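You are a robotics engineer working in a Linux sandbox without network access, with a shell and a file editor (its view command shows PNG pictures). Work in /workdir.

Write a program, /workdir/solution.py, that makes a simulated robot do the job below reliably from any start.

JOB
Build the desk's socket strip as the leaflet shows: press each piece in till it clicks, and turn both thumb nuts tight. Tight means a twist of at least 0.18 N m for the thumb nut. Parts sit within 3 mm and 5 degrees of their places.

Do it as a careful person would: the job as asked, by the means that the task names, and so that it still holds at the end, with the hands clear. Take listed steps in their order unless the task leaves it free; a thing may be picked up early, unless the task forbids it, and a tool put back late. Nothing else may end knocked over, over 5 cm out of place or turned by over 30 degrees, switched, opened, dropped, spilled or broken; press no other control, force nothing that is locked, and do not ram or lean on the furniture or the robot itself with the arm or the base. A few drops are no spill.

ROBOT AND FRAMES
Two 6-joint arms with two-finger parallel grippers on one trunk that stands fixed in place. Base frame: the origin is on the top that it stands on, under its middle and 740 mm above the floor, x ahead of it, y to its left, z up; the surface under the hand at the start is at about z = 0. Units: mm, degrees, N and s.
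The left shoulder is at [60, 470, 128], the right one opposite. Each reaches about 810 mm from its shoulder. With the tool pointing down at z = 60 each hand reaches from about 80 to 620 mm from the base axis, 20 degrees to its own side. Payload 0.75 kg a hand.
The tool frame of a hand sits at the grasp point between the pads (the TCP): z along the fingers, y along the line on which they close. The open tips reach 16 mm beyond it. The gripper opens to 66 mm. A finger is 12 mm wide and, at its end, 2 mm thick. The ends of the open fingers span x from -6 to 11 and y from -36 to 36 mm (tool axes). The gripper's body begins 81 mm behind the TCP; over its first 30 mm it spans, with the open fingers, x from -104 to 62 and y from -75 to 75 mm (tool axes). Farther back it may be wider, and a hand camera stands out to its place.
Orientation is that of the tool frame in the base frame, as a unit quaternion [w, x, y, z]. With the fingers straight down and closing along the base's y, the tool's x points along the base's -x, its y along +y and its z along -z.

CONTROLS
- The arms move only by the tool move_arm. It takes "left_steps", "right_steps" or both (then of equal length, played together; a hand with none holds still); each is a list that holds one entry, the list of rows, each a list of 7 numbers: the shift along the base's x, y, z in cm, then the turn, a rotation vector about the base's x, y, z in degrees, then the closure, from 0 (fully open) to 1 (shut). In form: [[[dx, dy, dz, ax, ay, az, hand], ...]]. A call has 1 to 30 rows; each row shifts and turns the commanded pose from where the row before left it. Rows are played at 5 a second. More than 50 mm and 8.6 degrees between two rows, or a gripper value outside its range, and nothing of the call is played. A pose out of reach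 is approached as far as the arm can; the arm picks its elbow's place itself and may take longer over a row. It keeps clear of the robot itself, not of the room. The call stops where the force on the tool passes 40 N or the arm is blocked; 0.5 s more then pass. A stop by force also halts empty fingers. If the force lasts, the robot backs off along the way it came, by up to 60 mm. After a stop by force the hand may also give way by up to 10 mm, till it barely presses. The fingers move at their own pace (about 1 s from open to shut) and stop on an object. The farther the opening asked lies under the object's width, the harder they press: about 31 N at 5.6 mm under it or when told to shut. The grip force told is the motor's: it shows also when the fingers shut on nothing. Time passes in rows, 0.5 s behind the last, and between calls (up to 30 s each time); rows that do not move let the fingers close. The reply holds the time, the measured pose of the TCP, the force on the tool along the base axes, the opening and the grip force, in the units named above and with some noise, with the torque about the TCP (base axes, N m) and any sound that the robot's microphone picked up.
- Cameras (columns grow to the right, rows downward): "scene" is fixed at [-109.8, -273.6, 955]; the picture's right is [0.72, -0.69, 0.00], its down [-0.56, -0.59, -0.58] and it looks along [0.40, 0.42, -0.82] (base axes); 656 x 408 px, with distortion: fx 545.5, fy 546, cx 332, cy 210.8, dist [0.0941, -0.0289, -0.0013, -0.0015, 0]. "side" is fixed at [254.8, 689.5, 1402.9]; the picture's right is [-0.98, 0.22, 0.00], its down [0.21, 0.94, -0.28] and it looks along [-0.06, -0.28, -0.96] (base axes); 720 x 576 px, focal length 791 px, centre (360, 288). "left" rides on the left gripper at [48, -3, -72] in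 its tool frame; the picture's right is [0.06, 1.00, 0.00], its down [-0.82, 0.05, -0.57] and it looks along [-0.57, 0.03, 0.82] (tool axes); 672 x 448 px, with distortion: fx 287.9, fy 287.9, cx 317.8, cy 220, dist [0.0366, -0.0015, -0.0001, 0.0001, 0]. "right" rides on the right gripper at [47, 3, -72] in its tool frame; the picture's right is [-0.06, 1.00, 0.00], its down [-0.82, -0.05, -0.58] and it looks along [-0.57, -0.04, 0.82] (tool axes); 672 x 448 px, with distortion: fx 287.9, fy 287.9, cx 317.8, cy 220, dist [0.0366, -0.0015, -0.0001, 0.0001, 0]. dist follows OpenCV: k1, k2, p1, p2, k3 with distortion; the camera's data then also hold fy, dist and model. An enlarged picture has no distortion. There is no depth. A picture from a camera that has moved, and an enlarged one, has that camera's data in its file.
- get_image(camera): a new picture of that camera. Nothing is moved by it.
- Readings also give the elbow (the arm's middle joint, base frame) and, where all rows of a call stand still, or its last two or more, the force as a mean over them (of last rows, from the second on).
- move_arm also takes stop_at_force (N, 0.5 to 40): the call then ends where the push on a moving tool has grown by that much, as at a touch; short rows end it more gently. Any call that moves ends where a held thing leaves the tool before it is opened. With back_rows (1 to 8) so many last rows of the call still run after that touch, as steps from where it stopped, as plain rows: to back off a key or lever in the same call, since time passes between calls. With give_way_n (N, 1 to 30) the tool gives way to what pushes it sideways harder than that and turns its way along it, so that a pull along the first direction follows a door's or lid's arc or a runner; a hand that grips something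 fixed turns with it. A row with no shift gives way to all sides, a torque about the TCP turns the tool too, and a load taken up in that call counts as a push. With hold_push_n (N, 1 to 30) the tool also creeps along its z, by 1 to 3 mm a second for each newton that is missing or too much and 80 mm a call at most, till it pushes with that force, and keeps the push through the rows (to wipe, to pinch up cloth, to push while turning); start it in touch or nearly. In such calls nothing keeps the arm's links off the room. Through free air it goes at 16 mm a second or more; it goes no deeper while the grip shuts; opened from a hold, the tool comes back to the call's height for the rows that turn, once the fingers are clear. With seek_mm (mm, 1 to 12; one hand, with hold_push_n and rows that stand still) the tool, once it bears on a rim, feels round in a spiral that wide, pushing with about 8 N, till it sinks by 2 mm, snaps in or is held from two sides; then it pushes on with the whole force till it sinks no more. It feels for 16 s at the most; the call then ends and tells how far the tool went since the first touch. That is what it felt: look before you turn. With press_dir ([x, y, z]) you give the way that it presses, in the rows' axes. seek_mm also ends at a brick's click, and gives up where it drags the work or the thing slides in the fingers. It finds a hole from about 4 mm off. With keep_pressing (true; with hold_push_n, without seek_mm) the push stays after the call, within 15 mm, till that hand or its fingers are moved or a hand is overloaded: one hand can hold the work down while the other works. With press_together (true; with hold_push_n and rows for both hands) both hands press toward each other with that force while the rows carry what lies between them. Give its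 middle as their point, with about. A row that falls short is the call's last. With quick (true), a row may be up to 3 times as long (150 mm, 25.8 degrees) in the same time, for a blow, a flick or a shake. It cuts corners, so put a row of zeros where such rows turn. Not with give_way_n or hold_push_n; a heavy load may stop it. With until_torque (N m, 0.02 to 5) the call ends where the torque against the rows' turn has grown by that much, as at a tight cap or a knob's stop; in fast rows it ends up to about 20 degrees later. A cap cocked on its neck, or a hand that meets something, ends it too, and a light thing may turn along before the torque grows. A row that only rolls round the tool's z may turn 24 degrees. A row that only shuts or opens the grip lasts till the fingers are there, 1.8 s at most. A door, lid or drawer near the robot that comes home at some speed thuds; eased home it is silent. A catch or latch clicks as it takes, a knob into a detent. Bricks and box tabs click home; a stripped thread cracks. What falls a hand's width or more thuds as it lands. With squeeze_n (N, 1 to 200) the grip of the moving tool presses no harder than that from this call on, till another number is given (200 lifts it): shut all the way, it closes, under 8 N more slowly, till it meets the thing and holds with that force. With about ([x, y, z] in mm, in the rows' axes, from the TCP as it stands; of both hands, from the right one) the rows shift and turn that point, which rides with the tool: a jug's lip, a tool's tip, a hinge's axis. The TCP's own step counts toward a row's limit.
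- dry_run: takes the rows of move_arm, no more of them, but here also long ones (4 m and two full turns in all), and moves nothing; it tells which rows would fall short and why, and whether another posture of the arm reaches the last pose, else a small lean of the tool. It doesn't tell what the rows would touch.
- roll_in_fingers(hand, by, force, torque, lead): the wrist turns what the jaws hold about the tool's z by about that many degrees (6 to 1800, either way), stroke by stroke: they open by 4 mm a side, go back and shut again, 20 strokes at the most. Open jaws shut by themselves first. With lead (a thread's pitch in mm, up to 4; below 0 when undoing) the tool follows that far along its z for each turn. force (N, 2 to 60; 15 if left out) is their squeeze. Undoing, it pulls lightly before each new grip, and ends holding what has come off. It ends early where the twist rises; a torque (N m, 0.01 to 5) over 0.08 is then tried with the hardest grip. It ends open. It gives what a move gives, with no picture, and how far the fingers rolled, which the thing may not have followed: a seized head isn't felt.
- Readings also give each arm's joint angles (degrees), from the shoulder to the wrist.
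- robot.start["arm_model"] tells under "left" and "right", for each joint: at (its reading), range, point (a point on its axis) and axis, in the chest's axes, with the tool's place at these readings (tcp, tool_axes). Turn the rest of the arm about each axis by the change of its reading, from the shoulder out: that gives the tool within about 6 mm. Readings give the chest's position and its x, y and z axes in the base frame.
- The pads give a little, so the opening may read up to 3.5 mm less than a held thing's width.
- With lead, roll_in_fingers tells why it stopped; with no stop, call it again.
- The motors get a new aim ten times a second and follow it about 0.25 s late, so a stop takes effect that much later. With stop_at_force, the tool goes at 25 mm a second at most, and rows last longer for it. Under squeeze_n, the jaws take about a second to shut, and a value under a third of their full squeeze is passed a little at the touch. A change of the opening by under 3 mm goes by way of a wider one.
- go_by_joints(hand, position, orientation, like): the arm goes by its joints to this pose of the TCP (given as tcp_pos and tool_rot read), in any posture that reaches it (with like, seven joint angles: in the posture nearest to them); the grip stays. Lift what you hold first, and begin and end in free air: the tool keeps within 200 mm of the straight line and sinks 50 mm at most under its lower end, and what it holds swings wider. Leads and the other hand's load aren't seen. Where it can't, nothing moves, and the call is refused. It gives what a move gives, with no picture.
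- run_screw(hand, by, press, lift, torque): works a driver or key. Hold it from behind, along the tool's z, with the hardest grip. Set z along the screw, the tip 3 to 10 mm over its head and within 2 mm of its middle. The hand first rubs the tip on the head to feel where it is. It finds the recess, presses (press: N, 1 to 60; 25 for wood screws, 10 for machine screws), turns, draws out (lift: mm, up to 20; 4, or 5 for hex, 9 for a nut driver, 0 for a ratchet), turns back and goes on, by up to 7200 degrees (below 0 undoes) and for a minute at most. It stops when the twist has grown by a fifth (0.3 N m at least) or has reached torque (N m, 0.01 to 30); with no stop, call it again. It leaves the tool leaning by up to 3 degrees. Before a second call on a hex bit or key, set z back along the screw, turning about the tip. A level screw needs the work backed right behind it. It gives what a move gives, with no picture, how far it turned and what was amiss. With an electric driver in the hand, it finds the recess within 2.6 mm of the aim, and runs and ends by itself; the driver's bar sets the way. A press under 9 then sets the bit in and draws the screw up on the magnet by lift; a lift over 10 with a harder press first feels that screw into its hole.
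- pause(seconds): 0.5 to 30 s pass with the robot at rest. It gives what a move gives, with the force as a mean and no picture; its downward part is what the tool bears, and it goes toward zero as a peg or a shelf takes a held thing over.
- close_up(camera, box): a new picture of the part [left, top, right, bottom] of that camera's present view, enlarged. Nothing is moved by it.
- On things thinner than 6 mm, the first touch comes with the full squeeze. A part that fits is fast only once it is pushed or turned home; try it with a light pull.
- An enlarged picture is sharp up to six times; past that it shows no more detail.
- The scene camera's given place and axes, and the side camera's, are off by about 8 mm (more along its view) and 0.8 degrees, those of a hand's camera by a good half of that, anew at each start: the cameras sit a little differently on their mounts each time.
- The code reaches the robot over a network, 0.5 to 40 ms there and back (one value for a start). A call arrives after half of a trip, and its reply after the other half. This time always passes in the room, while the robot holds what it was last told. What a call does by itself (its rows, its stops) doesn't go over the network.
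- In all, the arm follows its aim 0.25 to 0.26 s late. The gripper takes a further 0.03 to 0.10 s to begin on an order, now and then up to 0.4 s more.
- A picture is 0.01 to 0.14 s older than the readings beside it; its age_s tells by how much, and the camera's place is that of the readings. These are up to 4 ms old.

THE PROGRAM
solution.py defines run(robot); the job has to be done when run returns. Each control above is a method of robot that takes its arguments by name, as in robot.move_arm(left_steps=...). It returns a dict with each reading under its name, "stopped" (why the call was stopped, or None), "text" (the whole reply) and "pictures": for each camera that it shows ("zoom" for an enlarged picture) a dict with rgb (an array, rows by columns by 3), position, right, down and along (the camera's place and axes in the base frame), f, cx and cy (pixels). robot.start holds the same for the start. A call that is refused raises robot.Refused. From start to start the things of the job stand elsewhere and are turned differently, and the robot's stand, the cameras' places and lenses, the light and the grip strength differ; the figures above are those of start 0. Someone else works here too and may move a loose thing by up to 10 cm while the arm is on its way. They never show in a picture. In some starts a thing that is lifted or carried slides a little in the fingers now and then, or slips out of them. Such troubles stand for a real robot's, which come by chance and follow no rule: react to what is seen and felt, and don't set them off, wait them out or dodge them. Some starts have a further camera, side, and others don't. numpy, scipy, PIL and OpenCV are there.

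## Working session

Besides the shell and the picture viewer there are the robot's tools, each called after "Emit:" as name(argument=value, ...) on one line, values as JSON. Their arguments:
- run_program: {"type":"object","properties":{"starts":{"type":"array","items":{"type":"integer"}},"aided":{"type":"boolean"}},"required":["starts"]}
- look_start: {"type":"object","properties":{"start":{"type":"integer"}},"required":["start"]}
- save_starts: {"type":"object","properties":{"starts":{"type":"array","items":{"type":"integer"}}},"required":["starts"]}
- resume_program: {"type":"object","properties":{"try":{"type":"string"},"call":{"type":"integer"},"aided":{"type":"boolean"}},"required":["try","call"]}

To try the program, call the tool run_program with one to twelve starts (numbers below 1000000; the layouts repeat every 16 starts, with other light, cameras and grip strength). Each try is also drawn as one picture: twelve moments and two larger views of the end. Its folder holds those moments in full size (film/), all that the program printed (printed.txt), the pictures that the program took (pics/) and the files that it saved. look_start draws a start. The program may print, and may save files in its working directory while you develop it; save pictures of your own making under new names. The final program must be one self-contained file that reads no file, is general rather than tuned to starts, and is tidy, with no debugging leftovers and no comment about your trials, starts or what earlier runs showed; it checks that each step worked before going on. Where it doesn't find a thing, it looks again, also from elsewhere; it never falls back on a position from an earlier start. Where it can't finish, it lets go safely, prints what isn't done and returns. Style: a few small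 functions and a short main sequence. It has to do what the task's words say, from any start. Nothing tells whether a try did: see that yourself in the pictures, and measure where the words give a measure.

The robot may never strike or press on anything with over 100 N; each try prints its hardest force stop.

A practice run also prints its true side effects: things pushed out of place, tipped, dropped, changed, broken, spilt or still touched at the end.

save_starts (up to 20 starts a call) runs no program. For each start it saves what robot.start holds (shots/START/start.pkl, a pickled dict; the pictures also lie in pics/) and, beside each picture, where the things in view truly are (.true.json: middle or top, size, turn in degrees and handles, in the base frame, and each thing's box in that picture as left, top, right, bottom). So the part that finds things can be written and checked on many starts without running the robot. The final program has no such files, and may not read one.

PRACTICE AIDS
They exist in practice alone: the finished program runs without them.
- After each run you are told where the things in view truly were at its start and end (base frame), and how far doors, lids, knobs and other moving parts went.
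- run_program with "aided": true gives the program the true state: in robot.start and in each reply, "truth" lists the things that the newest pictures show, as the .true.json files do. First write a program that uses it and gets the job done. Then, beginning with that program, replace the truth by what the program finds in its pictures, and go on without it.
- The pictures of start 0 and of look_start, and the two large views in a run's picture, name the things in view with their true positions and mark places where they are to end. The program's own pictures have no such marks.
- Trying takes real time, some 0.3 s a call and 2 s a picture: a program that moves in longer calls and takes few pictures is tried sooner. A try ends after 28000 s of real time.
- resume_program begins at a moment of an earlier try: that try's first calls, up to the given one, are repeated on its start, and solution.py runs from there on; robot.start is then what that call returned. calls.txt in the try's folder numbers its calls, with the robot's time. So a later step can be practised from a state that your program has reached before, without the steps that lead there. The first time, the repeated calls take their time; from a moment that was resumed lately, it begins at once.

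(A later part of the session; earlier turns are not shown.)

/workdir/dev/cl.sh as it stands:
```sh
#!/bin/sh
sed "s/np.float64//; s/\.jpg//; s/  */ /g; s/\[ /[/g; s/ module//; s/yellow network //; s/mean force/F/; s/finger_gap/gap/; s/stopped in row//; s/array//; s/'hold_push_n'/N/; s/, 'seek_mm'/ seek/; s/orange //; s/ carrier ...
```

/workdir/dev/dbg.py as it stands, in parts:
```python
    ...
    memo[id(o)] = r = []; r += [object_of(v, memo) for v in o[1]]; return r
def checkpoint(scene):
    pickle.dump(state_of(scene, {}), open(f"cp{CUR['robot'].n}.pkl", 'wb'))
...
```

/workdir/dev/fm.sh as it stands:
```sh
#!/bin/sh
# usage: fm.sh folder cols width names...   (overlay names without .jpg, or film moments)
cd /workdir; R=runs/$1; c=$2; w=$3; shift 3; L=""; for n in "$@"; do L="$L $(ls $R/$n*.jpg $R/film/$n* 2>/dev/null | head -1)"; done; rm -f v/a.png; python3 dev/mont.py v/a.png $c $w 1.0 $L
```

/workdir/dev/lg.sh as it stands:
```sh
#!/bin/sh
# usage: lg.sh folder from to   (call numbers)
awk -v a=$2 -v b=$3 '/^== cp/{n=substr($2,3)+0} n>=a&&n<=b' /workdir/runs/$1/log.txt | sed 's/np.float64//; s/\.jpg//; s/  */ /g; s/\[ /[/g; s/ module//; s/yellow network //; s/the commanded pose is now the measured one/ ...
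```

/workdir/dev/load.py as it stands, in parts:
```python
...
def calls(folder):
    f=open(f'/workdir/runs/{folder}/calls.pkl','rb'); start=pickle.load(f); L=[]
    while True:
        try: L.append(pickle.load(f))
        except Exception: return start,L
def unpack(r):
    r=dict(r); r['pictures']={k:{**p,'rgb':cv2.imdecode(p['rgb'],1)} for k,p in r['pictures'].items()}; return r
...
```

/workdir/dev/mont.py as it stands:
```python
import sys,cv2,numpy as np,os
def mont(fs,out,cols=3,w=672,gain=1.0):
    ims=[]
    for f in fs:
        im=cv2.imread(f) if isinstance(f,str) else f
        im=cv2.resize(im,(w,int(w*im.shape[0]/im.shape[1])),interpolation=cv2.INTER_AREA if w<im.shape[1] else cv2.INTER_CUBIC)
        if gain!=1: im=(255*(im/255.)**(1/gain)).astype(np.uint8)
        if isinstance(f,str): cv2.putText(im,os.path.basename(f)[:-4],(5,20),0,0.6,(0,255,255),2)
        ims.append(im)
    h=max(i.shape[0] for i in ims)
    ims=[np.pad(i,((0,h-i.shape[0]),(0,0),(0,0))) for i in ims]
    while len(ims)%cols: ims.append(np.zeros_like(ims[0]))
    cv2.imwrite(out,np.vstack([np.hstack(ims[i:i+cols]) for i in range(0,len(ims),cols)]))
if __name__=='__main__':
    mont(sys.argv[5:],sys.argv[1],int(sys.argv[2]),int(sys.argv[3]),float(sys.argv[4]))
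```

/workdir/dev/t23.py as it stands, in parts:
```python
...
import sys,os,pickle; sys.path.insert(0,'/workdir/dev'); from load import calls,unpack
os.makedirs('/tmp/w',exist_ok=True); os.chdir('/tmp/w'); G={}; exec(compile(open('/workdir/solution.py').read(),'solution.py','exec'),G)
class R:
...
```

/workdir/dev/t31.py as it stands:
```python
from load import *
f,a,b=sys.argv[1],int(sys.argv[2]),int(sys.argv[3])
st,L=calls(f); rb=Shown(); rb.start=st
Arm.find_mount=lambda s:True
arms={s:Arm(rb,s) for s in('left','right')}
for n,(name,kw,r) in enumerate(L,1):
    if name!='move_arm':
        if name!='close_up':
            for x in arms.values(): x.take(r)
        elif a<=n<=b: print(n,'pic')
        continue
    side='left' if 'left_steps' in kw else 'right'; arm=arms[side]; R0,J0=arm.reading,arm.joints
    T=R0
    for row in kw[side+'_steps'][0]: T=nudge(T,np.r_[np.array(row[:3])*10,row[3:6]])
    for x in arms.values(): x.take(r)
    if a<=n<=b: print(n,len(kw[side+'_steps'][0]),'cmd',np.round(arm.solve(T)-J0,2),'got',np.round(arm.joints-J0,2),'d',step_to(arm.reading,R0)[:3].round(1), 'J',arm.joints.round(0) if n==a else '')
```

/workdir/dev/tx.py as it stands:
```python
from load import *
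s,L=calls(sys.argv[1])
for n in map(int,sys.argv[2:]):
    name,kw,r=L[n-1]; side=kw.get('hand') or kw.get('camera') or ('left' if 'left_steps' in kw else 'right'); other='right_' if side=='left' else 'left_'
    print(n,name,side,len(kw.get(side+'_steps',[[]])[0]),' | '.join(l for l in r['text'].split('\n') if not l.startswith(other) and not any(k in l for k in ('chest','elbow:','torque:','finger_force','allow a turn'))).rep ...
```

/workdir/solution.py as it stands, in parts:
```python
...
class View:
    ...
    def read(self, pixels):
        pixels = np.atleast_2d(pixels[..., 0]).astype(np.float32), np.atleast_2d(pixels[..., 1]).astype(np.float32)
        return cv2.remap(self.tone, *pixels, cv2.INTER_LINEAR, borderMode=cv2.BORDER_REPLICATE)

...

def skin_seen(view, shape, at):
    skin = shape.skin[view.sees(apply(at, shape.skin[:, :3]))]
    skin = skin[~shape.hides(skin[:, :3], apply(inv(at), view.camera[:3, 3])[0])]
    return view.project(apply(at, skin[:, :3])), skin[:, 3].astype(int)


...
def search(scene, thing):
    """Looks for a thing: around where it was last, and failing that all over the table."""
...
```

```bash
cd /workdir/dev; python3 - <<'E'
from load import *
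st,L=calls('016_start8')
for n in range(508,519):
    name,kw,r=L[n-1]
    if name=='move_arm':
        rows=np.array(kw['right_steps'][0]); print(n,len(rows),(rows[:,:3].sum(0)*10).round(1),rows[0,6].round(2),r['right_tcp_pos'],r['right_finger_gap'],r['right_contact_force'],r['stopped'])
E
cd ..; dev/fm.sh 016_start8 3 448 f503_201 f510_203 f516 f519_207; ls runs/016_start8/f51*
```

```text
508 2 [-0.7  2.6 -2.6] 1.0 [314.6, 110.8, 88.7] 36.0 [-0.4, -4.0, 0.3] None
509 10 [0. 0. 0.] 1.0 [315.2, 110.4, 74.2] 36.0 [-0.9, 0.2, 1.6] stopped in row 10 (right hand): it sank and bears again, or is held from two sides; the commanded pose is now the measured one
511 10 [0. 0. 0.] 1.0 [318.7, 111.0, 71.7] 36.2 [-7.2, -15.6, 20.7] None
512 2 [0. 0. 0.] 0.32 [317.3, 114.2, 53.9] 45.2 [-0.5, -5.1, 12.2] None
513 5 [-0.6 -1.3 62.8] 0.32 [314.9, 108.6, 67.6] 44.7 [0.8, 3.2, -0.5] None
514 29 [-22.8 -55.    9. ] 0.79 [290.7, 52.6, 103.6] 35.8 [-0.5, -3.4, 0.5] None
516 16 [  9.4   9.2 -13.9] 0.79 [299.3, 62.4, 90.1] 35.8 [-1.0, -0.2, 0.3] None
517 10 [0. 0. 0.] 0.79 [300.5, 65.0, 73.4] 35.8 [0.8, 3.4, 7.9] None
518 5 [ -5.1 -11.4  73.9] 0.79 [295.9, 52.2, 127.9] 35.8 [1.8, 5.7, 0.5] None
runs/016_start8/f510_203.jpg
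runs/016_start8/f510_204.jpg
runs/016_start8/f515_205.jpg
runs/016_start8/f519_206.jpg
runs/016_start8/f519_207.jpg
```

View /workdir/v/a.png

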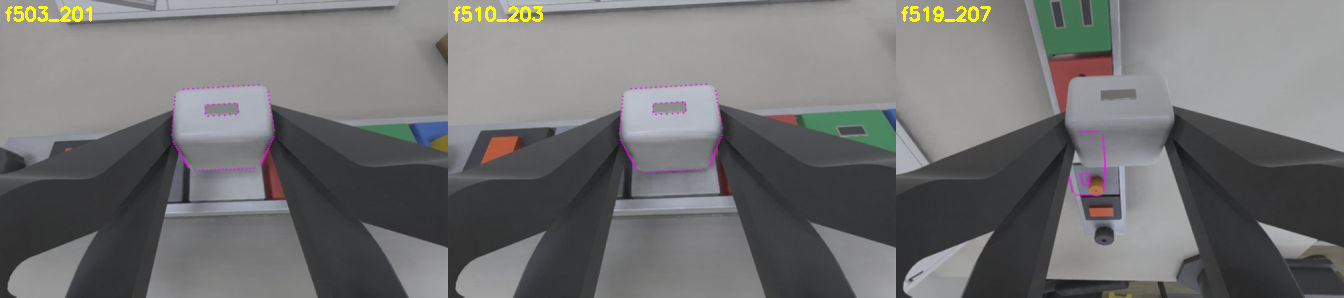

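```bash
cd /workdir/dev; python3 - <<'E'
from load import *
for s in (8,9):
  st,L=calls(f'016_start{s}')
  for n,(name,kw,r) in enumerate(L):
    if name=='move_arm' and 'hold_push_n' in kw and 'seek_mm' not in kw:
        side='left' if 'left_steps' in kw else 'right'
        nx=[x for x in L[n+1:n+5] if x[0]=='move_arm'][:2]; z=lambda r:r[side+'_tcp_pos'][2]
        pv=[x for x in L[n-3:n] if x[0]=='move_arm'][-1]
        print(s,n+1,kw['hold_push_n'],'went %.1f F %.0f'%(z(r)-z(pv[2]),r[side+'_contact_force'][2]),r.get('heard'),'| open %.1f | cmd %.0f rose %.0f'%(z(nx[0][2])-z(r),np.array(nx[1][1][side+'_steps'][0])[:,2].sum()*10,z(nx[1][2])-z(nx[0][2])))
E
cd ..; grep -c push_home runs/01[0-6]*/log.txt | grep -v ':0'; python3 - <<'E'
import glob,re,collections,numpy as np
D=collections.defaultdict(list)
for f in glob.glob('/workdir/runs/016*/log.txt'):
    for l in open(f):
        m=re.search(r'jpg (.*) s([\d.]+) c([\d.]+) sh',l)
        if m and float(m[2])>0.55: D[m[1]].append((float(m[2]),float(m[3])))
for k,v in D.items(): v=np.array(v); print(k,len(v),'score',np.percentile(v[:,0],[10,50]).round(2),'colour',np.percentile(v[:,1],[0,5,20,50]).round(2))
E
```

```text
8 55 12 went -0.1 F 13 None | open 0.1 | cmd 51 rose 36
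8 82 12 went -0.2 F 15 None | open 0.1 | cmd 53 rose 34
8 122 12 went 0.0 F 13 None | open 0.1 | cmd 54 rose 34
8 150 12 went -0.2 F 11 None | open 0.3 | cmd 57 rose 31
8 177 12 went -0.5 F 16 None | open 0.1 | cmd 58 rose 31
8 197 12 went -0.1 F 6 None | open -0.1 | cmd 61 rose 34
8 410 12 went 0.0 F 15 None | open 0.0 | cmd 61 rose 28
8 437 12 went 0.1 F 14 None | open 0.0 | cmd 30 rose 27
8 477 26 went -4.8 F 22 None | open 0.5 | cmd 53 rose 25
8 483 28 went -11.2 F 24 snap | open 32.1 | cmd 138 rose 152
8 511 26 went -2.5 F 21 None | open -17.8 | cmd 63 rose 14
8 517 28 went -16.7 F 8 None | open 54.5 | cmd 0 rose 0
9 55 12 went -0.1 F 10 None | open 0.1 | cmd 51 rose 36
9 84 12 went -0.1 F 12 None | open -0.8 | cmd 53 rose 36
9 106 12 went -0.2 F 12 None | open 0.3 | cmd 54 rose 34
9 135 12 went 0.0 F 13 None | open -0.1 | cmd 57 rose 36
9 159 12 went 0.0 F 12 None | open -0.1 | cmd 59 rose 35
9 187 12 went 0.1 F 12 None | open -0.7 | cmd 61 rose 36
9 439 12 went 0.0 F 14 None | open -0.9 | cmd 59 rose 35
9 478 26 went -0.4 F 27 snap | open 0.0 | cmd 61 rose 19
9 519 26 went -0.1 F 27 None | open 0.8 | cmd 51 rose 29
9 525 28 went -6.9 F 5 snap | open 43.7 | cmd 132 rose 138
9 575 26 went -7.9 F 26 snap | open -15.3 | cmd 52 rose 35
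9 626 26 went -19.1 F 20 None | open -15.8 | cmd 64 rose 40
9 632 28 went -30.5 F 30 None | open 27.0 | cmd 0 rose 1
runs/016_start11/log.txt:1
runs/016_start13/log.txt:1
runs/016_start5/log.txt:2
runs/016_start8/log.txt:2
runs/016_start9/log.txt:2
trough 576 score [0.69 0.8 ] colour [0.47 0.65 0.76 0.84]
black switch module 108 score [0.64 0.73] colour [0.66 0.78 0.82 0.89]
grey fuse module 94 score [0.65 0.8 ] colour [0.64 0.74 0.85 0.96]
white socket module 106 score [0.62 0.77] colour [0.52 0.54 0.66 0.87]
red socket module 137 score [0.74 0.84] colour [0.62 0.75 0.82 0.9 ]
blue network module 103 score [0.61 0.77] colour [0.69 0.78 0.85 0.87]
green charging module 114 score [0.69 0.84] colour [0.52 0.65 0.76 0.9 ]
face frame 92 score [0.74 0.83] colour [0.06 0.64 0.96 1.  ]
thumb nut 139 score [0.6  0.69] colour [0.47 0.8  0.95 0.99]
block 9 score [0.84 0.94] colour [0.54 0.66 0.83 0.9 ]
black charger 16 score [0.66 0.79] colour [0.03 0.55 0.94 0.98]
yellow network insert 87 score [0.61 0.85] colour [0.6  0.7  0.76 0.81]
orange fuse carrier 41 score [0.63 0.75] colour [0.7  0.73 0.79 0.88]
white charger 52 score [0.66 0.74] colour [0.27 0.28 0.41 0.52]
```

```bash
cd /workdir/dev; cat > replay.py <<'E'
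# replays a recorded try from a checkpoint through that try's own program; hook(G,name,view,shape,guesses,doubt,fit,n) sees each locate
import sys,os,pickle; sys.path.insert(0,'/workdir/dev'); from load import calls,unpack
def replay(folder,cp,end,hook):
    os.makedirs('/tmp/w',exist_ok=True); os.chdir('/tmp/w'); G={}
    exec(compile(open(f'/workdir/runs/{folder}/solution.py').read(),'solution.py','exec'),G)
    first=int(G['RESUME'].split('cp')[-1][:-4]) if G['RESUME'] else 0
    G['RESUME']=f'/workdir/runs/{folder}/cp{cp}.pkl'; G['checkpoint']=lambda s:None; G['show']=lambda *a:None; G['print']=lambda *a:None
    class R:
        class Refused(Exception): pass
        def __init__(s): s.start,s.L=calls(folder); s.n=cp
        def __getattr__(s,name):
            def c(**kw):
                if s.n>=end or s.n-first>=len(s.L): raise SystemExit
                assert s.L[s.n-first][0]==name,(s.n,name); s.n+=1
                return unpack(s.L[s.n-1-first][2])
            return c
    r=R(); inner=G['locate']
    def locate(view,shape,guesses,doubt,tries=3):
        f=inner(view,shape,guesses,doubt,tries)
        who=[t.name for t in G['CUR']['scene'].things if t.shape is shape]
        if who: hook(G,who[0],view,shape,guesses,doubt,f,r.n)
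        return f
    G['locate']=locate
    try: G['run'](r)
    except SystemExit: pass
    return G
E
cat > t32.py <<'E'
from load import *; from replay import replay
def hook(G,name,view,shape,guesses,doubt,f,n):
    if name=='white charger' and f and f.score>.6:
        spots,c=G['skin_seen'](view,shape,f.pose); t=view.read(spots)[0]
        print(n,'s%.2f c%.2f'%(f.score,f.colour),len(t),*[np.percentile(t[:,k],[10,50,90]).round(2) for k in range(3)])
replay('016_start9',527,562,hook); replay('016_start8',485,499,hook)
E
python3 t32.py; cd ..; grep -n "white charger" runs/016_start13/log.txt | head -14 | dev/cl.sh 120
```

```text
13: find white charger [567.4 -174.2 9.5] yaw 92 tilt 90
391:== cp449 cpu=97 white charger
392: fetch #449 t=1300.5 white charger [567.8 -173.7 9.5] yaw 91 tilt 90
393: f452_189 white charger s0.90 c0.91 sh0.78 m5.5 [-6.7 2.1 2 0 0.2 0.6]
394: f452_190 white charger s0.46 c0.86 sh0.68 m0.7 [-7.5 -3.8 -3 0.4 0 0.6]
395: f454_191 white charger s0.73 c0.87 sh1.00 m4.7 [0.1 0.9 0.1 -0.1 0.3 0.1]
396: f454_192 white charger s0.27 c0.76 sh0.94 m-1.7 [-3.5 -4.6 -3.1 -0.1 -0 1.5]
398:== cp457 cpu=98 white charger
399: f458_193 white charger s0.87 c0.41 sh1.00 m4 [1.1 -0.2 4.2 0.3 -0.1 -0.4]
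400: f458_194 white charger s0.87 c0.41 sh1.00 m4.2 [-4.5 -0.3 16.9 -0.9 47.9 -0.2]
402:== cp460 cpu=98 white charger
403: f461_195 white charger s0.81 c0.60 sh1.00 m4.2 [1.6 -0 4.5 -0 0.8 -0.4]
406:== cp466 cpu=99 white charger
407: search #466 t=1327 white charger [564.3 -171.9 10.3] yaw 92 tilt 91 MISSINGTraceback (most recent call last):
  File "solution.py", line 1510, in run
  File "solution.py", line 1413, in run
    finished = all(fit_part(scene, part) for part in scene.parts)
  File "solution.py", line 1413, in <genexpr>
    finished = all(fit_part(scene, part) for part in scene.parts)
                   ~~~~~~~~^^^^^^^^^^^^^
  File "solution.py", line 1407, in fit_part
    patience -= 1 if attempt(scene, next_step, part) else 3
                     ~~~~~~~^^^^^^^^^^^^^^^^^^^^^^^^
  File "solution.py", line 1395, in attempt
    action(scene, *arguments)
    ~~~~~~^^^^^^^^^^^^^^^^^^^
  File "solution.py", line 1501, in next_step
  File "solution.py", line 1427, in log
    way = np.array([1, 1, 1, 1, -1, 1]); J = arm.joints; print(J)
             ^^^^^^^^^^^^^^^^^^^^^^^^^^^^^^^
TypeError: replay.<locals>.<lambda>() got an unexpected keyword argument 'file'

During handling of the above exception, another exception occurred:

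Traceback (most recent call last):
  File "/workdir/dev/t32.py", line 6, in <module>
    replay('016_start9',527,562,hook); replay('016_start8',485,499,hook)
    ~~~~~~^^^^^^^^^^^^^^^^^^^^^^^^^^^
  File "/workdir/dev/replay.py", line 24, in replay
    try: G['run'](r)
         ~~~~~~~~^^^
  File "solution.py", line 1511, in run
  File "solution.py", line 1427, in log
    way = np.array([1, 1, 1, 1, -1, 1]); J = arm.joints; print(J)
             ^^^^^^^^^^^^^^^^^^^^^^^^^^^^^^^
TypeError: replay.<locals>.<lambda>() got an unexpected keyword argument 'file'
```

```bash
cd /workdir/dev; sed -i "s/G\['print'\]=lambda \*a:None/G['print']=lambda *a,**k:None/" replay.py; echo "replay('016_start13',449,465,hook)" >> t32.py; python3 t32.py; cd ..; dev/fm.sh 016_start13 3 448 f452_189 f458_193 f461_195
```

```text
530 s0.78 c0.74 55 [-0.1 -0.   0.1] [-0. -0.  0.] [-0.1 -0.  -0. ]
532 s0.71 c0.58 50 [-0.3 -0.2 -0.1] [-0. -0.  0.] [-0.1 -0.  -0. ]
536 s0.77 c0.74 50 [-0.4 -0.2  0. ] [-0. -0. -0.] [-0.1 -0.  -0. ]
538 s0.77 c0.57 50 [-0.3 -0.1 -0. ] [-0. -0.  0.] [-0.1 -0.1  0. ]
544 s0.72 c0.73 50 [-0.1  0.1  0.3] [-0. -0. -0.] [-0.1 -0.1 -0. ]
546 s0.65 c0.59 45 [-0.3  0.2  0.2] [-0. -0.  0.] [-0.1 -0.1  0. ]
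550 s0.67 c0.60 45 [-0.3  0.2  0.3] [-0. -0.  0.] [-0.1 -0.1  0. ]
553 s0.69 c0.62 45 [-0.3 -0.   0.1] [-0. -0.  0.] [-0.1 -0.  -0. ]
555 s0.75 c0.43 45 [-0.3 -0.1  0.3] [-0. -0.  0.] [-0.1 -0.   0. ]
555 s0.72 c0.42 45 [-0.3 -0.1  0.3] [-0. -0.  0.] [-0.1  0.   0. ]
558 s0.67 c0.48 45 [-0.4 -0.2  0.1] [-0. -0.  0.] [-0.1 -0.   0. ]
560 s0.65 c0.46 45 [-0.3 -0.2  0.3] [-0. -0.  0.] [-0.1  0.   0. ]
562 s0.66 c0.57 45 [-0.3 -0.1  0.3] [-0. -0.  0.] [-0.1 -0.   0. ]
488 s0.84 c0.56 45 [-0.5 -0.1 -0. ] [-0. -0.  0.] [-0.1 -0.1  0. ]
490 s0.68 c0.56 45 [-0.6 -0.2 -0.1] [-0. -0.  0.] [-0.1 -0.1  0. ]
494 s0.78 c0.57 45 [-0.2 -0.2 -0. ] [-0. -0.  0.] [-0.1 -0.1  0. ]
497 s0.78 c0.77 45 [-0.3 -0.1  0.3] [-0. -0. -0.] [-0.1 -0.  -0. ]
498 s0.78 c0.75 45 [-0.4 -0.2  0.2] [-0. -0. -0.] [-0.1 -0.  -0. ]
452 s0.90 c0.91 48 [-0.3 -0.1  0. ] [-0. -0. -0.] [-0.1 -0.1 -0. ]
454 s0.73 c0.87 43 [-0.4 -0.3 -0.2] [-0. -0. -0.] [-0.1 -0.  -0. ]
458 s0.87 c0.41 43 [-0.8 -0.5 -0.3] [-0. -0.  0.] [-0.1 -0.  -0. ]
458 s0.87 c0.41 43 [-0.8 -0.5 -0.3] [-0. -0.  0.] [-0.1 -0.  -0. ]
461 s0.81 c0.60 43 [-0.6 -0.4 -0.2] [-0. -0. -0.] [-0. -0. -0.]
```

View /workdir/v/a.png

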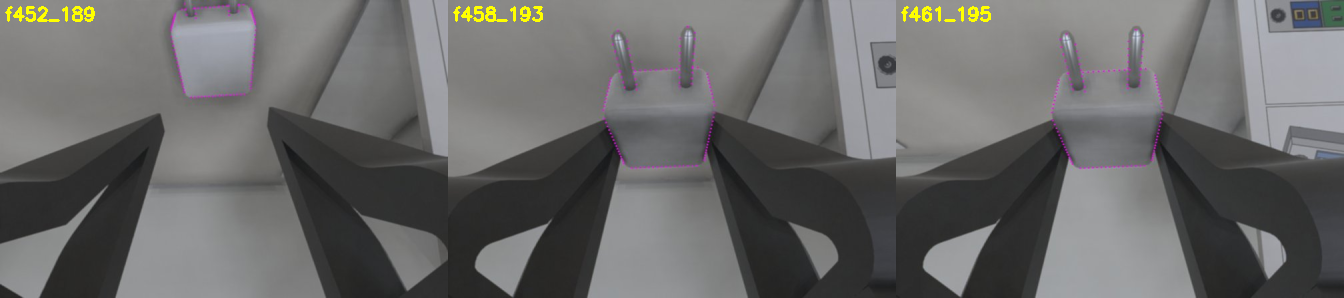

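```bash
cd /workdir; for s in 0 2 3 5 6 7 8 9 10 11 12 13; do echo "-- $s: $(awk '/^== cp/{$1=$2=$3="";p=$0} /left the tool/&&/^  #/{printf "%s%s; ",$1,p}' runs/016_start$s/log.txt | sed 's/  */ /g')"; done; dev/lg.sh 016_start6 245 400 | grep -vE 'trough s|block s' | dev/cl.sh 150 | head -40
```

```text
-- 0: 
-- 2: #424 thumb nut; 
-- 3: 
-- 5: 
-- 6: #66 grey fuse module; 
-- 7: #113 red socket module; #267 thumb nut; 
-- 8: 
-- 9: 
-- 10: 
-- 11: #496 thumb nut; 
-- 12: #508 thumb nut; 
-- 13: 
== cp253 cpu=62 thumb nut
 tighten #253 t=404.3 thumb nut [301.5 -37.8 51.7] yaw -1 tilt 2
 #257 {'by': 720} t: 491.3 | F: [0.81, 2.11, 0.13] | gap: 65.8 | fingers rolled: 330 | strokes: 5
 #264 {'by': 720} t: 555.9 | F: [0, 0.22, 0.04] | gap: 38.6 | fingers rolled: 720 | strokes: 6
 #270 {'by': 720} t: 614.7 | F: [0.18, 0.38, -0.32] | gap: 38.6 | fingers rolled: 720 | strokes: 6
 #276 {'by': 720} t: 672.4 | F: [1.07, 2.16, 3.02] | gap: 0 | fingers rolled: 457 | strokes: 4 | stopped: the grip shut on nothing
 #282 {'by': 720} t: 704.9 | F: [-0.01, 0.26, -0.17] | gap: 58.7 | fingers rolled: 107 | strokes: 3 | stopped: it turns too hard, or the strokes slip,
 #288 {'by': 720} t: 740.6 | F: [-1.66, -2.59, 1.2] | gap: 0 | fingers rolled: 101 | strokes: 2 | stopped: the grip shut on nothing
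 #294 {'by': 720} t: 778.1 | F: [0.36, 0.58, 0.33] | gap: 0 | fingers rolled: 101 | strokes: 2 | stopped: the grip shut on nothing
 #300 {'by': 720} t: 812.7 | F: [-0.1, 0.33, 0.35] | gap: 59.5 | fingers rolled: 105 | strokes: 3 | stopped: the twist at the wrist rose to the torque
 #306 {'by': 720} t: 880.4 | F: [0.93, 1.55, 0.73] | gap: 0.1 | fingers rolled: 104 | strokes: 2 | stopped: the grip shut on nothing
!! #310 Trouble('the trough is not where it was')
 recover #310 t=888.7 right
== cp312 cpu=68 thumb nut
 search #312 t=891.6 trough [318.6 130.8 14.3] yaw -88 tilt 0 MISSING
 find trough ? MISSING
 find trough ? MISSING
!! #347 Trouble('the trough was not found')
 recover #347 t=982 left
== cp348 cpu=81 thumb nut
 search #348 t=989 trough ? MISSING
 find trough ? MISSING
!! #374 Trouble('the trough was not found')
 recover #374 t=1042 left
== cp375 cpu=89 thumb nut
 search #375 t=1050.3 trough ? MISSING
 find trough ? MISSING
!! #402 Trouble('the trough was not found')
 recover #402 t=1113.5 left
```

```bash
cd /workdir; dev/lg.sh 016_start7 205 330 | grep -vE 'trough s|block s' | dev/cl.sh 150 | head -50
```

```text
== cp209 cpu=62 blue network
 f210_106 blue network s0.66 c0.77 sh1.00 m3.7 [1 -1.8 1.6 -0.7 0.3 -0.1]
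 line_up #210 t=378.6 left
 f213_107 blue network s0.77 c0.89 sh1.00 m5.9 [1.3 1.6 -0.5 0.3 0.5 0 ]
 f217_109 blue network s0.77 c0.88 sh1.00 m5.9 [0.4 -0.5 0 0.1 -0.1 -0.1]
 f221_111 blue network s0.77 c0.88 sh1.00 m5.9 [-0.3 0.3 0.6 -0.2 -0.3 0.2]
 -> (([-0.9, -1 , 18.2, -0.3, 0.4, 0 ]), 'lean', 1)
 press_in #225 t=400.3 left
 #227 {N: 15 seek: 3} t: 406.7 | F: [-2.26, 4.38, 8.92] | gap: 44.6 | went: [-1.3, 1.2, -13] | heard: snap |  10: sank
 #228 {N: 12} t: 409.3 | F: [-1.86, 3.88, 11.91] | gap: 44.6
 -> (([-1.3, 0 , -0.3, 0.6, -0.2, 0 ]), 'clicked', True)
== cp230 cpu=64 blue network
 sits #230 t=411.9 blue network [322.2 111.9 25.2] yaw -89 tilt 1
 f231_114 blue network s0.68 c0.90 sh0.83 m4.7 [0 0.1 0.5 -0.1 -0.1 0.1]
 -> ('sits', 'blue network', np.True_, ([-0.1, 0 , 0.5, 0.1, -0.1, 0.1]))
== cp231 cpu=65 face frame
 fetch #231 t=411.9 face frame [456.6 234.2 8.1] yaw 97 tilt 0
 f233_115 face frame s0.95 c1.00 sh0.62 m11 [0.7 -1.7 0.4 -0.4 0 -0.2]
 f235_116 face frame s0.85 c0.99 sh0.61 m9.3 [-0 -0.8 0.1 -0 0.1 -0 ]
 -> [('left', 'width', (58), 'gap', 57.2, 'lean', 1)]
== cp238 cpu=65 face frame
 f239_117 face frame s0.77 c0.98 sh0.60 m7.8 [0.7 0.3 0.1 -0.6 -0.2 0.3]
 line_up #239 t=422 left
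 f241_118 face frame s0.78 c0.97 sh0.60 m8 [-0.3 -1.7 -0 0.2 0.2 0.1]
 f243_120 face frame s0.76 c0.93 sh0.60 m7.5 [0.1 -0.6 -0.1 0.1 0 0.1]
 f248_122 face frame s0.74 c0.98 sh0.60 m7.4 [0.2 1 0 -0.1 -0.2 -0.2]
 -> (([-1 , 1.3, 29.6, 0.3, 0.3, -0.3]), 'lean', 1)
 press_in #252 t=435.6 left
 #254 {N: 8 seek: 3} t: 453.2 | F: [-1.62, 0.66, 6.97] | gap: 57.2 | went: [0.5, -1.2, -1.2] |  10: sank
 f255_124 face frame s0.76 c0.93 sh0.44 m5.9 [-0.6 0.5 0.5 0.2 -1 -0.1]
 -> (([3.1, -0.1, -1.7, 0.6, -0.4, 0 ]), 'clicked', False)
== cp257 cpu=68 face frame
 sits #257 t=456.6 face frame [318.9 231.7 30.6] yaw 92 tilt 1
 f258_127 face frame s0.91 c0.96 sh0.57 m9.3 [0.4 -0.5 -1.6 -0.6 -0.1 -0.2]
 -> ('sits', 'face frame', np.True_, ([0.5, 0.4, -1.6, 0.1, -0.7, -0.2]))
== cp258 cpu=68 thumb nut
 fetch #258 t=456.6 thumb nut [200.7 145.1 7.9] yaw 24 tilt 0
 f260_128 thumb nut s0.74 c1.00 sh1.00 m4.1 [2.1 0 -2.7 -0.2 0 1 ]
 f262_129 thumb nut s0.58 c1.00 sh1.00 m2.8 [0 0.5 -0.5 -0 0.5 0.1]
 -> [('left', 'width', (26), 'gap', 24.4, 'lean', 0)]
== cp265 cpu=69 thumb nut
 f266_130 thumb nut s0.70 c1.00 sh0.85 m3.6 [0.8 0.1 -2.8 -0.3 0 0.1]
 line_up #266 t=466.7 left
 #267 t: 469.3 | gap: 0.1 |  9: the held thing left the tool
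!! #267 Trouble('the left arm was stopped:  9 (left hand): the held thing left the tool; ')
 recover #267 t=469.3 left
== cp270 cpu=69 thumb nut
 search #270 t=472.9 thumb nut [274.1 87.9 8 ] yaw 0 tilt 0 MISSING
 find thumb nut ? MISSING
 find thumb nut [174.4 211 7.9] yaw 22 tilt 180
```

```bash
cd /workdir; dev/lg.sh 016_start7 300 460 | grep -vE 'trough s|block s' | dev/cl.sh 120 | head -32; echo; dev/lg.sh 016_start7 108 150 | grep -vE 'trough s|block s' | dev/cl.sh 120 | head -14;  dev/lg.sh 016_start6 60 110 | grep -vE 'trough s|block s' | dev/cl.sh 120 | head -14
```

```text
== cp304 cpu=82 thumb nut
 fetch #304 t=559.2 thumb nut [174.4 211 7.9] yaw 22 tilt 180
 f308_131 thumb nut s0.91 c1.00 sh1.00 m4.1 [3 -1.1 -4.6 -0.4 0 -0.5]
 f308_132 thumb nut s0.86 c0.60 sh1.00 m3 [3 -1 -6.6 -0.6 0 -0.5]
 f310_133 thumb nut s0.72 c1.00 sh1.00 m3.1 [0.6 1.1 -1.9 0.6 0.1 -2.5]
 f310_134 thumb nut s0.74 c0.60 sh1.00 m2 [0.5 1 -3.3 0.2 0.1 -2.4]
 -> [('right', 'width', (26), 'gap', 24.5, 'lean', 40)]
== cp313 cpu=84 thumb nut
 f314_135 thumb nut s0.81 c0.99 sh0.95 m4 [0.2 -0.1 -2.1 -1 1.4 0.3]
 set_down #314 t=586.9 right
 f317_136 thumb nut s0.67 c0.56 sh0.83 m1.5 [-0.3 -0.8 -1.3 1.2 -0 0.4]
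== cp320 cpu=86 thumb nut
 fetch #320 t=602.6 thumb nut [180 210 12.8] yaw 150 tilt 90
 f324_137 thumb nut s0.66 c0.99 sh1.00 m3.2 [-7.1 -6.5 -1.3 -0.5 0.3 1.6]
 f324_138 thumb nut s0.63 c0.98 sh1.00 m2.7 [-6.2 -4.8 -1.2 -0.4 0.3 1.8]
 f326_139 thumb nut s0.59 c1.00 sh1.00 m3 [-0.8 -0.3 0 -0.5 0.2 -0.3]
 f326_140 thumb nut s0.53 c0.99 sh1.00 m2.2 [0.1 1.5 0.1 -0.5 0.2 -0.4]
 -> [('left', 'width', (26), 'gap', 24.7, 'lean', 0)]
== cp329 cpu=88 thumb nut
 f330_141 thumb nut s0.63 c0.90 sh0.89 m2.4 [-1.6 -3.2 -7.3 1.9 -1 0.3]
 set_down #330 t=623.7 left
 f332_142 thumb nut s0.67 c0.89 sh0.87 m3.2 [-0.2 0.1 -0.4 0.1 -0 -0.2]
== cp335 cpu=90 thumb nut
 fetch #335 t=634.2 thumb nut [420 270 12.8] yaw 150 tilt 90
 f338_143 thumb nut s0.50 c0.76 sh1.00 m0.7 [3.1 2.8 -3 0.4 -0.3 -11 ]
 f338_144 thumb nut s0.52 c0.47 sh1.00 m0.3 [3 3.3 -0.2 0.4 -0.2 1.2]
 f340_145 thumb nut s0.41 c0.87 sh1.00 m0.7 [-0.4 0.1 -0.4 0.1 -0.1 -1.5]
 f340_146 thumb nut s0.40 c0.52 sh1.00 m-0.5 [0.8 1.3 0.2 0.3 -0.3 0.1]
!! #340 Trouble('the thumb nut is not where it was')
 recover #340 t=646 left
== cp342 cpu=92 thumb nut
 search #342 t=648.8 thumb nut [422.5 272.4 12.7] yaw 139 tilt 90 MISSING

== cp111 cpu=48 red socket
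 f112_46 red socket s0.88 c0.96 sh1.00 m7.3 [1 0.6 0.6 -0.8 1.1 0.3]
 line_up #112 t=216 left
 #113 t: 218.6 | gap: 0 |  9: the held thing left the tool
!! #113 Trouble('the left arm was stopped:  9 (left hand): the held thing left the tool; ')
 recover #113 t=218.6 left
== cp115 cpu=49 red socket
 search #115 t=220.7 red socket [517.9 454.6 17 ] yaw 0 tilt 0 MISSING
 find red socket [533.5 477.6 16.9] yaw 26 tilt 180
== cp121 cpu=51 red socket
 fetch #121 t=230.2 red socket [533.5 477.6 16.9] yaw 26 tilt 180
 f124_47 red socket s1.00 c0.94 sh1.00 m5.8 [-0.7 -2.7 2.4 -0.2 -0.1 -1.3]
 f124_48 red socket s1.00 c0.94 sh1.00 m5.8 [-0.7 -2.7 2.4 -0.2 -0.1 -1.3]
 f124_49 red socket s0.98 c0.94 sh1.00 m6.5 [-0.7 -2.7 2.5 -0.1 -0.1 -1.3]
== cp64 cpu=38 grey fuse
 f065_17 grey fuse s0.68 c1.00 sh0.95 m4.5 [-0.2 -1.8 1.7 -1.7 -0.6 -0 ]
 line_up #65 t=143 left
 #66 t: 145.4 | gap: 0.1 |  7: the held thing left the tool
!! #66 Trouble('the left arm was stopped:  7 (left hand): the held thing left the tool; ')
 recover #66 t=145.4 left
== cp68 cpu=39 grey fuse
 search #68 t=147.5 grey fuse [537.5 411.6 17 ] yaw 0 tilt 0 MISSING
 find grey fuse [540.3 413.2 17.1] yaw 21 tilt 0
== cp74 cpu=41 grey fuse
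 fetch #74 t=157.8 grey fuse [540.3 413.2 17.1] yaw 21 tilt 0
 f076_18 grey fuse s0.65 c1.00 sh1.00 m4.3 [1.6 0.6 1.4 0.2 -0.5 -0.2]
 f076_19 grey fuse s0.67 c1.00 sh1.00 m4.4 [1.6 0.6 1.4 0.2 -0.5 -0.1]
 f078_20 grey fuse s0.66 c1.00 sh1.00 m4.5 [0.6 0.2 0.5 0.2 -0.4 -0.1]
```

```bash
cd /workdir; grep -h "fell short\|was stopped\|no clear way\|cannot follow\|Refused" runs/016*/log.txt | grep -v "left the tool" | sed 's/!! #[0-9]* //' | cut -c1-120 | sort | uniq -c; for s in 0 5 9 10; do echo "-- $s"; grep -n -B4 "fell short" runs/016_start$s/log.txt | grep -v jpg | dev/cl.sh 130 | head -6; done; python3 - <<'E'
import pickle
f=open('/workdir/runs/016_start9/calls.pkl','rb'); s=pickle.load(f); print(s['arm_model']['left']['range'], s['arm_model']['left']['point'])
E
```

```text
      2 Trouble('the left arm fell short')
      2 Trouble('the right arm fell short')
-- 0
82- fetch #93 t=207.6 grey fuse [178.3 212.9 17 ] yaw -144 tilt 180
86:!! #98 Trouble('the right arm fell short')
87- recover #98 t=218.4 right
88:!! #100 Trouble('the right arm fell short')
-- 5
407- -> (([-5.9, -0.7, -2.5, -0.4, 4.5, -0.4]), 'clicked', False)
408-== cp495 cpu=94 fuse
409- push_home #495 t=1413.7 fuse [214.1 -104.4 40.8] yaw -91 tilt 5
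411:!! #498 Trouble('the left arm fell short')
-- 9
484-== cp595 cpu=105 black charger
485- fetch #595 t=1770.5 black charger [180 30 9.5] yaw 60 tilt 90
488:!! #599 Trouble('the left arm fell short')
-- 10
[[-175.0, 175.0], [-104.0, 70.0], [0.0, 0.0], [2.0, 178.0], [-175.0, 175.0], [-105.0, 126.0], [-175.0, 175.0]] [[60.0, 470.0, -48.0], [60.0, 470.0, 0.0], [60.0, 470.0, 0.0], [101.9, 448.8, 302.3], [278.2, 359.8, 333.4], [366.4, 315.2, 349.0], [365.4, 315.6, 244.3]]
```

```bash
cd /workdir/dev; python3 t31.py 016_start5 496 498; python3 tx.py 016_start5 498 | cut -c1-400; python3 t31.py 016_start9 597 599; python3 tx.py 016_start9 599 | cut -c1-400; cd ..; dev/lg.sh 016_start5 470 500 | grep -vE 'trough s|block s' | dev/cl.sh 140 | head -24
```

```text
496 9 cmd [ -1.99  18.26 -35.94   3.72  33.01  -3.81] got [ -1.66  19.23 -38.     4.    33.15  -3.1 ] d [-6.6  9.4  1.8] J [-73.  74.   4.  -2. 106.  13.]
497 pic
498 8 cmd [ 0.37 -7.39  6.7  -0.72 -4.61 -0.13] got [-0.01 -0.31  0.63  0.   -0.31  0.  ] d [-0.1  0.1  0. ] J 
498 move_arm left 8 t: 1417.3 | tcp_pos: [217.8, -81.6, 73.7] | tool_rot: [-0.038, 0.69, 0.723, 0.005] | contact_force: [0.8, -6.6, 1.2] | finger_gap: 13.9 | joint angles: [73.5, 62.9, 0.0, 15.4, 1.7, 105.8, -13.5] | left hand out of reach, approached as far as the arm can: row 1 (row 1: the arm is stretched; short by 7.0 mm and 1.0 degrees)
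597 24 cmd [ -95.17   36.27   14.28   69.76  -48.53 -116.17] got [ -95.64   35.99   14.72   70.88  -47.45 -117.46] d [-169.1 -430.2 -195. ] J [ -98.   26.  109.   74.   46. -119.]
598 pic
599 5 cmd [-0.25  6.8  -0.9   5.98 -0.82 -9.12] got [-0.16  4.66 -1.02  3.64 -0.23 -5.85] d [ -0.4  -7.4 -23.4] J 
599 move_arm left 5 t: 1782.6 | tcp_pos: [142.3, 33.4, 41.0] | tool_rot: [0.415, 0.26, 0.863, -0.124] | contact_force: [-0.1, 2.5, 1.6] | finger_gap: 50.9 | joint angles: [97.8, 19.4, 0.0, 119.3, -77.2, 46.2, 124.2] | left hand out of reach, approached as far as the arm can: row 3 (row 3: the arm would meet the robot's body; short by 8.0 mm and 0.0 degrees) | stops so far: 1, the hardest at 43 N
== cp473 cpu=92 insert
 sits #473 t=1362.6 insert [217 109.8 42.9] yaw -89 tilt 2
 f474_190 insert s0.80 c0.71 sh0.70 m3.8 [0.4 0.2 0.1 0 -1.2 0.2]
 -> ('sits', 'insert', np.True_, ([0.2, -0.4, 0.1, -1.2, -0.1, 0.2]))
== cp474 cpu=92 fuse
 fetch #474 t=1362.6 fuse [499.3 173.5 14.9] yaw 0 tilt 0
 f477_191 fuse s0.71 c0.92 sh1.00 m3.5 [-0.8 1.8 -2.9 0.1 -0.4 1.3]
 f479_192 fuse s0.68 c0.97 sh1.00 m4.1 [1 0.2 -0.2 0 -0.1 1.9]
 -> [('left', 'width', (16), 'gap', 13.9, 'lean', 10)]
== cp482 cpu=92 fuse
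 f483_193 fuse s0.72 c0.82 sh0.82 m3.3 [-0.1 0.2 -1 -0.8 0.6 0.1]
 line_up #483 t=1379 left
 f485_194 fuse s0.83 c0.75 sh0.88 m4 [1 1.4 1.1 0 -0.6 0.1]
 f488_196 fuse s0.82 c0.80 sh0.88 m4.4 [-0.1 0.1 0.1 0.2 -0.2 0.2]
 f489_198 fuse s0.82 c0.77 sh0.88 m4.3 [-0 0.1 -0.1 0 0 0.1]
 -> (([0.2, 0.6, 18.4, -0.1, -0.6, 0.3]), 'lean', 10)
 press_in #489 t=1386.6 left
 #491 {N: 15 seek: 3} t: 1408 | F: [-0.52, 0.24, 7.73] | gap: 13.9 | went: [0.2, -1.1, -3.3]
 f492_200 fuse s0.84 c0.76 sh0.31 m3.2 [0 -0.6 -0.8 -0.5 -0.2 0.1]
 #493 {N: 26} t: 1411 | F: [-7.62, 15.31, 24.26] | gap: 13.9
 -> (([-5.9, -0.7, -2.5, -0.4, 4.5, -0.4]), 'clicked', False)
== cp495 cpu=94 fuse
 push_home #495 t=1413.7 fuse [214.1 -104.4 40.8] yaw -91 tilt 5
!! #498 Trouble('the left arm fell short')
```

```bash
cd /workdir; for s in 8 9 13; do echo "-- $s"; awk '/^== cp/{p=($0~/fuse carrier|insert/)} p' runs/016_start$s/log.txt | grep -E "^  #|\-> \(arr" | dev/cl.sh 150 ; done; dev/fm.sh 016_start9 3 448 $(cd runs/016_start9; ls f51[0-9]_*.jpg | sed 's/.jpg//' | tail -3)
```

```text
-- 8
 -> (([-0.4, -0.1, 17 , 0.1, -0.2, -0.3]), 'lean', 10)
 #409 {N: 15 seek: 3} t: 1381.4 | F: [-0.03, -1.15, 6.56] | gap: 16 | went: [0.1, -0.3, -0.8] | heard: snap |  10: sank
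 #410 {N: 12} t: 1384 | F: [-2.59, 5.26, 11.59] | gap: 16
 -> (([1.5, 0.4, -1.1, 0.8, -0.8, 0.4]), 'clicked', True)
 -> (([-1.6, -1.9, 12.8, -0.5, 0.4, 0.3]), 'lean', 5)
 #436 {N: 15 seek: 3} t: 1421.1 | F: [-0.23, -1.41, 6.33] | gap: 15.7 | went: [-0.4, -0.3, -0.5] | heard: snap |  10: sank
 #437 {N: 12} t: 1423.7 | F: [-0.63, 2.08, 12.08] | gap: 15.7
 -> (([4 , -0.6, -2.1, 0.9, -1.1, -0.4]), 'clicked', True)
 -> (([0.5, -0.1, 17.1, -0.1, -0.2, 0 ]), 'lean', 0)
 #475 {N: 15 seek: 3} t: 1507.3 | F: [1.5, -3.3, 9.2] | gap: 14.3 | went: [-2.5, 2.6, -8.4] |  10: sank
 #477 {N: 26} t: 1510.5 | F: [-4.4, 4.48, 21.79] | gap: 14.2
 -> (([3.5, 2.2, -1.5, 8.7, -16.2, -0.6]), 'clicked', False)
 #483 {N: 28} t: 1520.5 | F: [-4.45, 4.62, 22.11] | gap: 6.1 | heard: snap
-- 9
 -> (([0.5, -0 , 20.7, 0.2, -0.2, 0 ]), 'lean', 1)
 #438 {N: 15 seek: 3} t: 1508.4 | F: [-0.06, -0.82, 8.34] | gap: 13.9 | went: [0.3, -0.6, -1.6] | heard: snap |  10: sank
 #439 {N: 12} t: 1511 | F: [-1.57, 2.29, 11.91] | gap: 13.9
 -> (([0.6, 0.7, -0.1, -0.3, -0.8, 0.1]), 'clicked', True)
 -> (([0 , 0 , 19.4, -0.1, -0.3, 0.2]), 'lean', 2)
 #476 {N: 15 seek: 3} t: 1565.7 | F: [0.54, 1.45, 4.68] | gap: 16.1 | went: [-0.3, -0.8, -12.5] |  10: sank
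 #478 {N: 26} t: 1568.6 | F: [-5.02, -9.11, 19.59] | gap: 16.2 | heard: snap
 -> (([-1 , 0.5, 0.5, 1.5, 2.5, -0 ]), 'clicked', True)
 #480 t: 1571.3 | gap: 25.1 | heard: pop
 -> (([1.4, 0.6, 19.1, 0.1, -0.6, 0.4]), 'lean', 2)
 #517 {N: 15 seek: 3} t: 1644.5 | F: [0.39, -2.03, 9.45] | gap: 14.7 | went: [-0.4, 0, -3.2] |  10: sank
 #519 {N: 26} t: 1647.5 | F: [-7.1, 6.79, 24.53] | gap: 14.7
 -> (([0.9, -0.8, -2.4, 2.7, -1 , -0.7]), 'clicked', False)
 #525 {N: 28} t: 1659.2 | F: [-2.88, 2.42, 14.92] | gap: 6.2 | heard: snap |  6: the force on the tool passed its limit at 43 N
-- 13
 -> (([0.7, -2.1, 20.1, -0.2, -0.3, -0 ]), 'lean', 0)
 #387 {N: 15 seek: 3} t: 1185.3 | F: [-2.32, 1.65, 9.48] | gap: 14.1 | went: [-1.8, 0.9, -14.1] | heard: snap |  10: sank
 #388 {N: 12} t: 1187.8 | F: [-1.92, 5.15, 11.66] | gap: 14.1
 -> (([0.4, 0.3, -0.7, 0 , -1 , -0.5]), 'clicked', True)
 -> (([0.1, -0.4, 18.4, 0.1, -0.4, 0.8]), 'lean', 10)
 #410 {N: 15 seek: 3} t: 1228.7 | F: [-0.68, -2.08, 7.09] | gap: 16 | went: [0, -0.6, -0.8] | heard: snap |  10: sank
 #411 {N: 12} t: 1231.2 | F: [-1.56, -5.4, 11.67] | gap: 16
 -> (([-0.3, 0.5, -1.6, 0.1, 0.6, -0.2]), 'clicked', True)
 -> (([0.6, 1.8, 18.7, 0.3, -0.1, 0.1]), 'lean', 1)
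 #439 {N: 15 seek: 3} t: 1289.1 | F: [1.28, -0.38, 9.35] | gap: 14.1 | went: [0.2, -0.3, -1.8]
 #441 {N: 26} t: 1291.1 | F: [-6.34, 7.58, 24.19] | gap: 14 |  5: the force on the tool passed its limit at 41 N
 -> (([2.2, -0.6, -0.4, -1.4, 0.8, -0.1]), 'clicked', False)
 #447 {N: 28} t: 1298.9 | F: [-0.98, 2.42, 11.12] | gap: 6 | heard: snap |  6: the force on the tool passed its limit at 48 Ngrep: warning: stray \ before -
grep: warning: stray \ before -
grep: warning: stray \ before -
```

View /workdir/v/a.png

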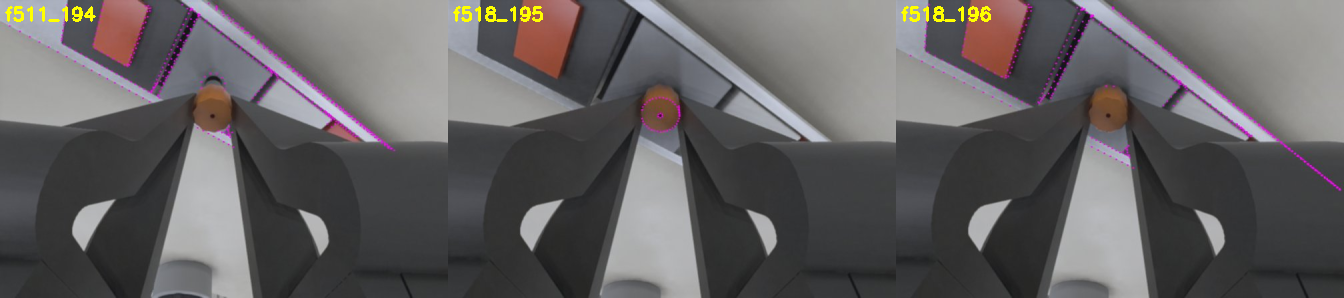

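```bash
cd /workdir; cat runs/0[01][0-9]*/log.txt 2>/dev/null | grep -o "heard: [^|]*" | sort | uniq -c; grep -n "heard: [^|]*\(pop\|thud\|crack\)" runs/01*/log.txt | dev/cl.sh 150; cd dev; python3 - <<'E'
from load import *
st,L=calls('016_start9')
for n in range(475,482):
    name,kw,r=L[n-1]
    if name=='move_arm':
        side='left' if 'left_steps' in kw else 'right'
        rows=np.array(kw[side+'_steps'][0]); print(n,len(rows),(rows[:,:3].sum(0)*10).round(1),rows[0,6].round(2),r[side+'_tcp_pos'],r[side+'_finger_gap'],r[side+'_contact_force'],r.get('heard'))
E
```

```text
      1 heard: pop
      8 heard: snap
     88 heard: snap 
      3 heard: thud 
runs/016_start11/log.txt:321: #496 t: 1345.7 | gap: 0.2 | heard: thud |  13: the held thing left the tool
runs/016_start12/log.txt:277: #508 t: 1113.7 | gap: 0 | heard: thud |  12: the held thing left the tool
runs/016_start2/log.txt:256: #424 t: 881.9 | gap: 0.1 | heard: thud |  30: the held thing left the tool
runs/016_start9/log.txt:376: #480 t: 1571.3 | gap: 25.1 | heard: pop
475 4 [ 1.6  0.9 21.3] 1.0 [342.8, 13.6, 77.9] 16.1 [4.7, 7.3, 0.0] None
476 10 [0. 0. 0.] 1.0 [342.2, 11.8, 57.0] 16.1 [-0.4, -1.4, 1.3] None
478 10 [0. 0. 0.] 1.0 [342.1, 11.8, 56.6] 16.2 [-7.5, -13.5, 27.2] snap
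479 2 [0. 0. 0.] 0.62 [346.5, 12.6, 56.6] 25.8 [-3.6, -9.0, 23.7] None
480 5 [-0.1 -0.6 61.4] 0.62 [343.1, 10.1, 75.7] 25.1 [-1.5, -2.3, -1.7] pop
```

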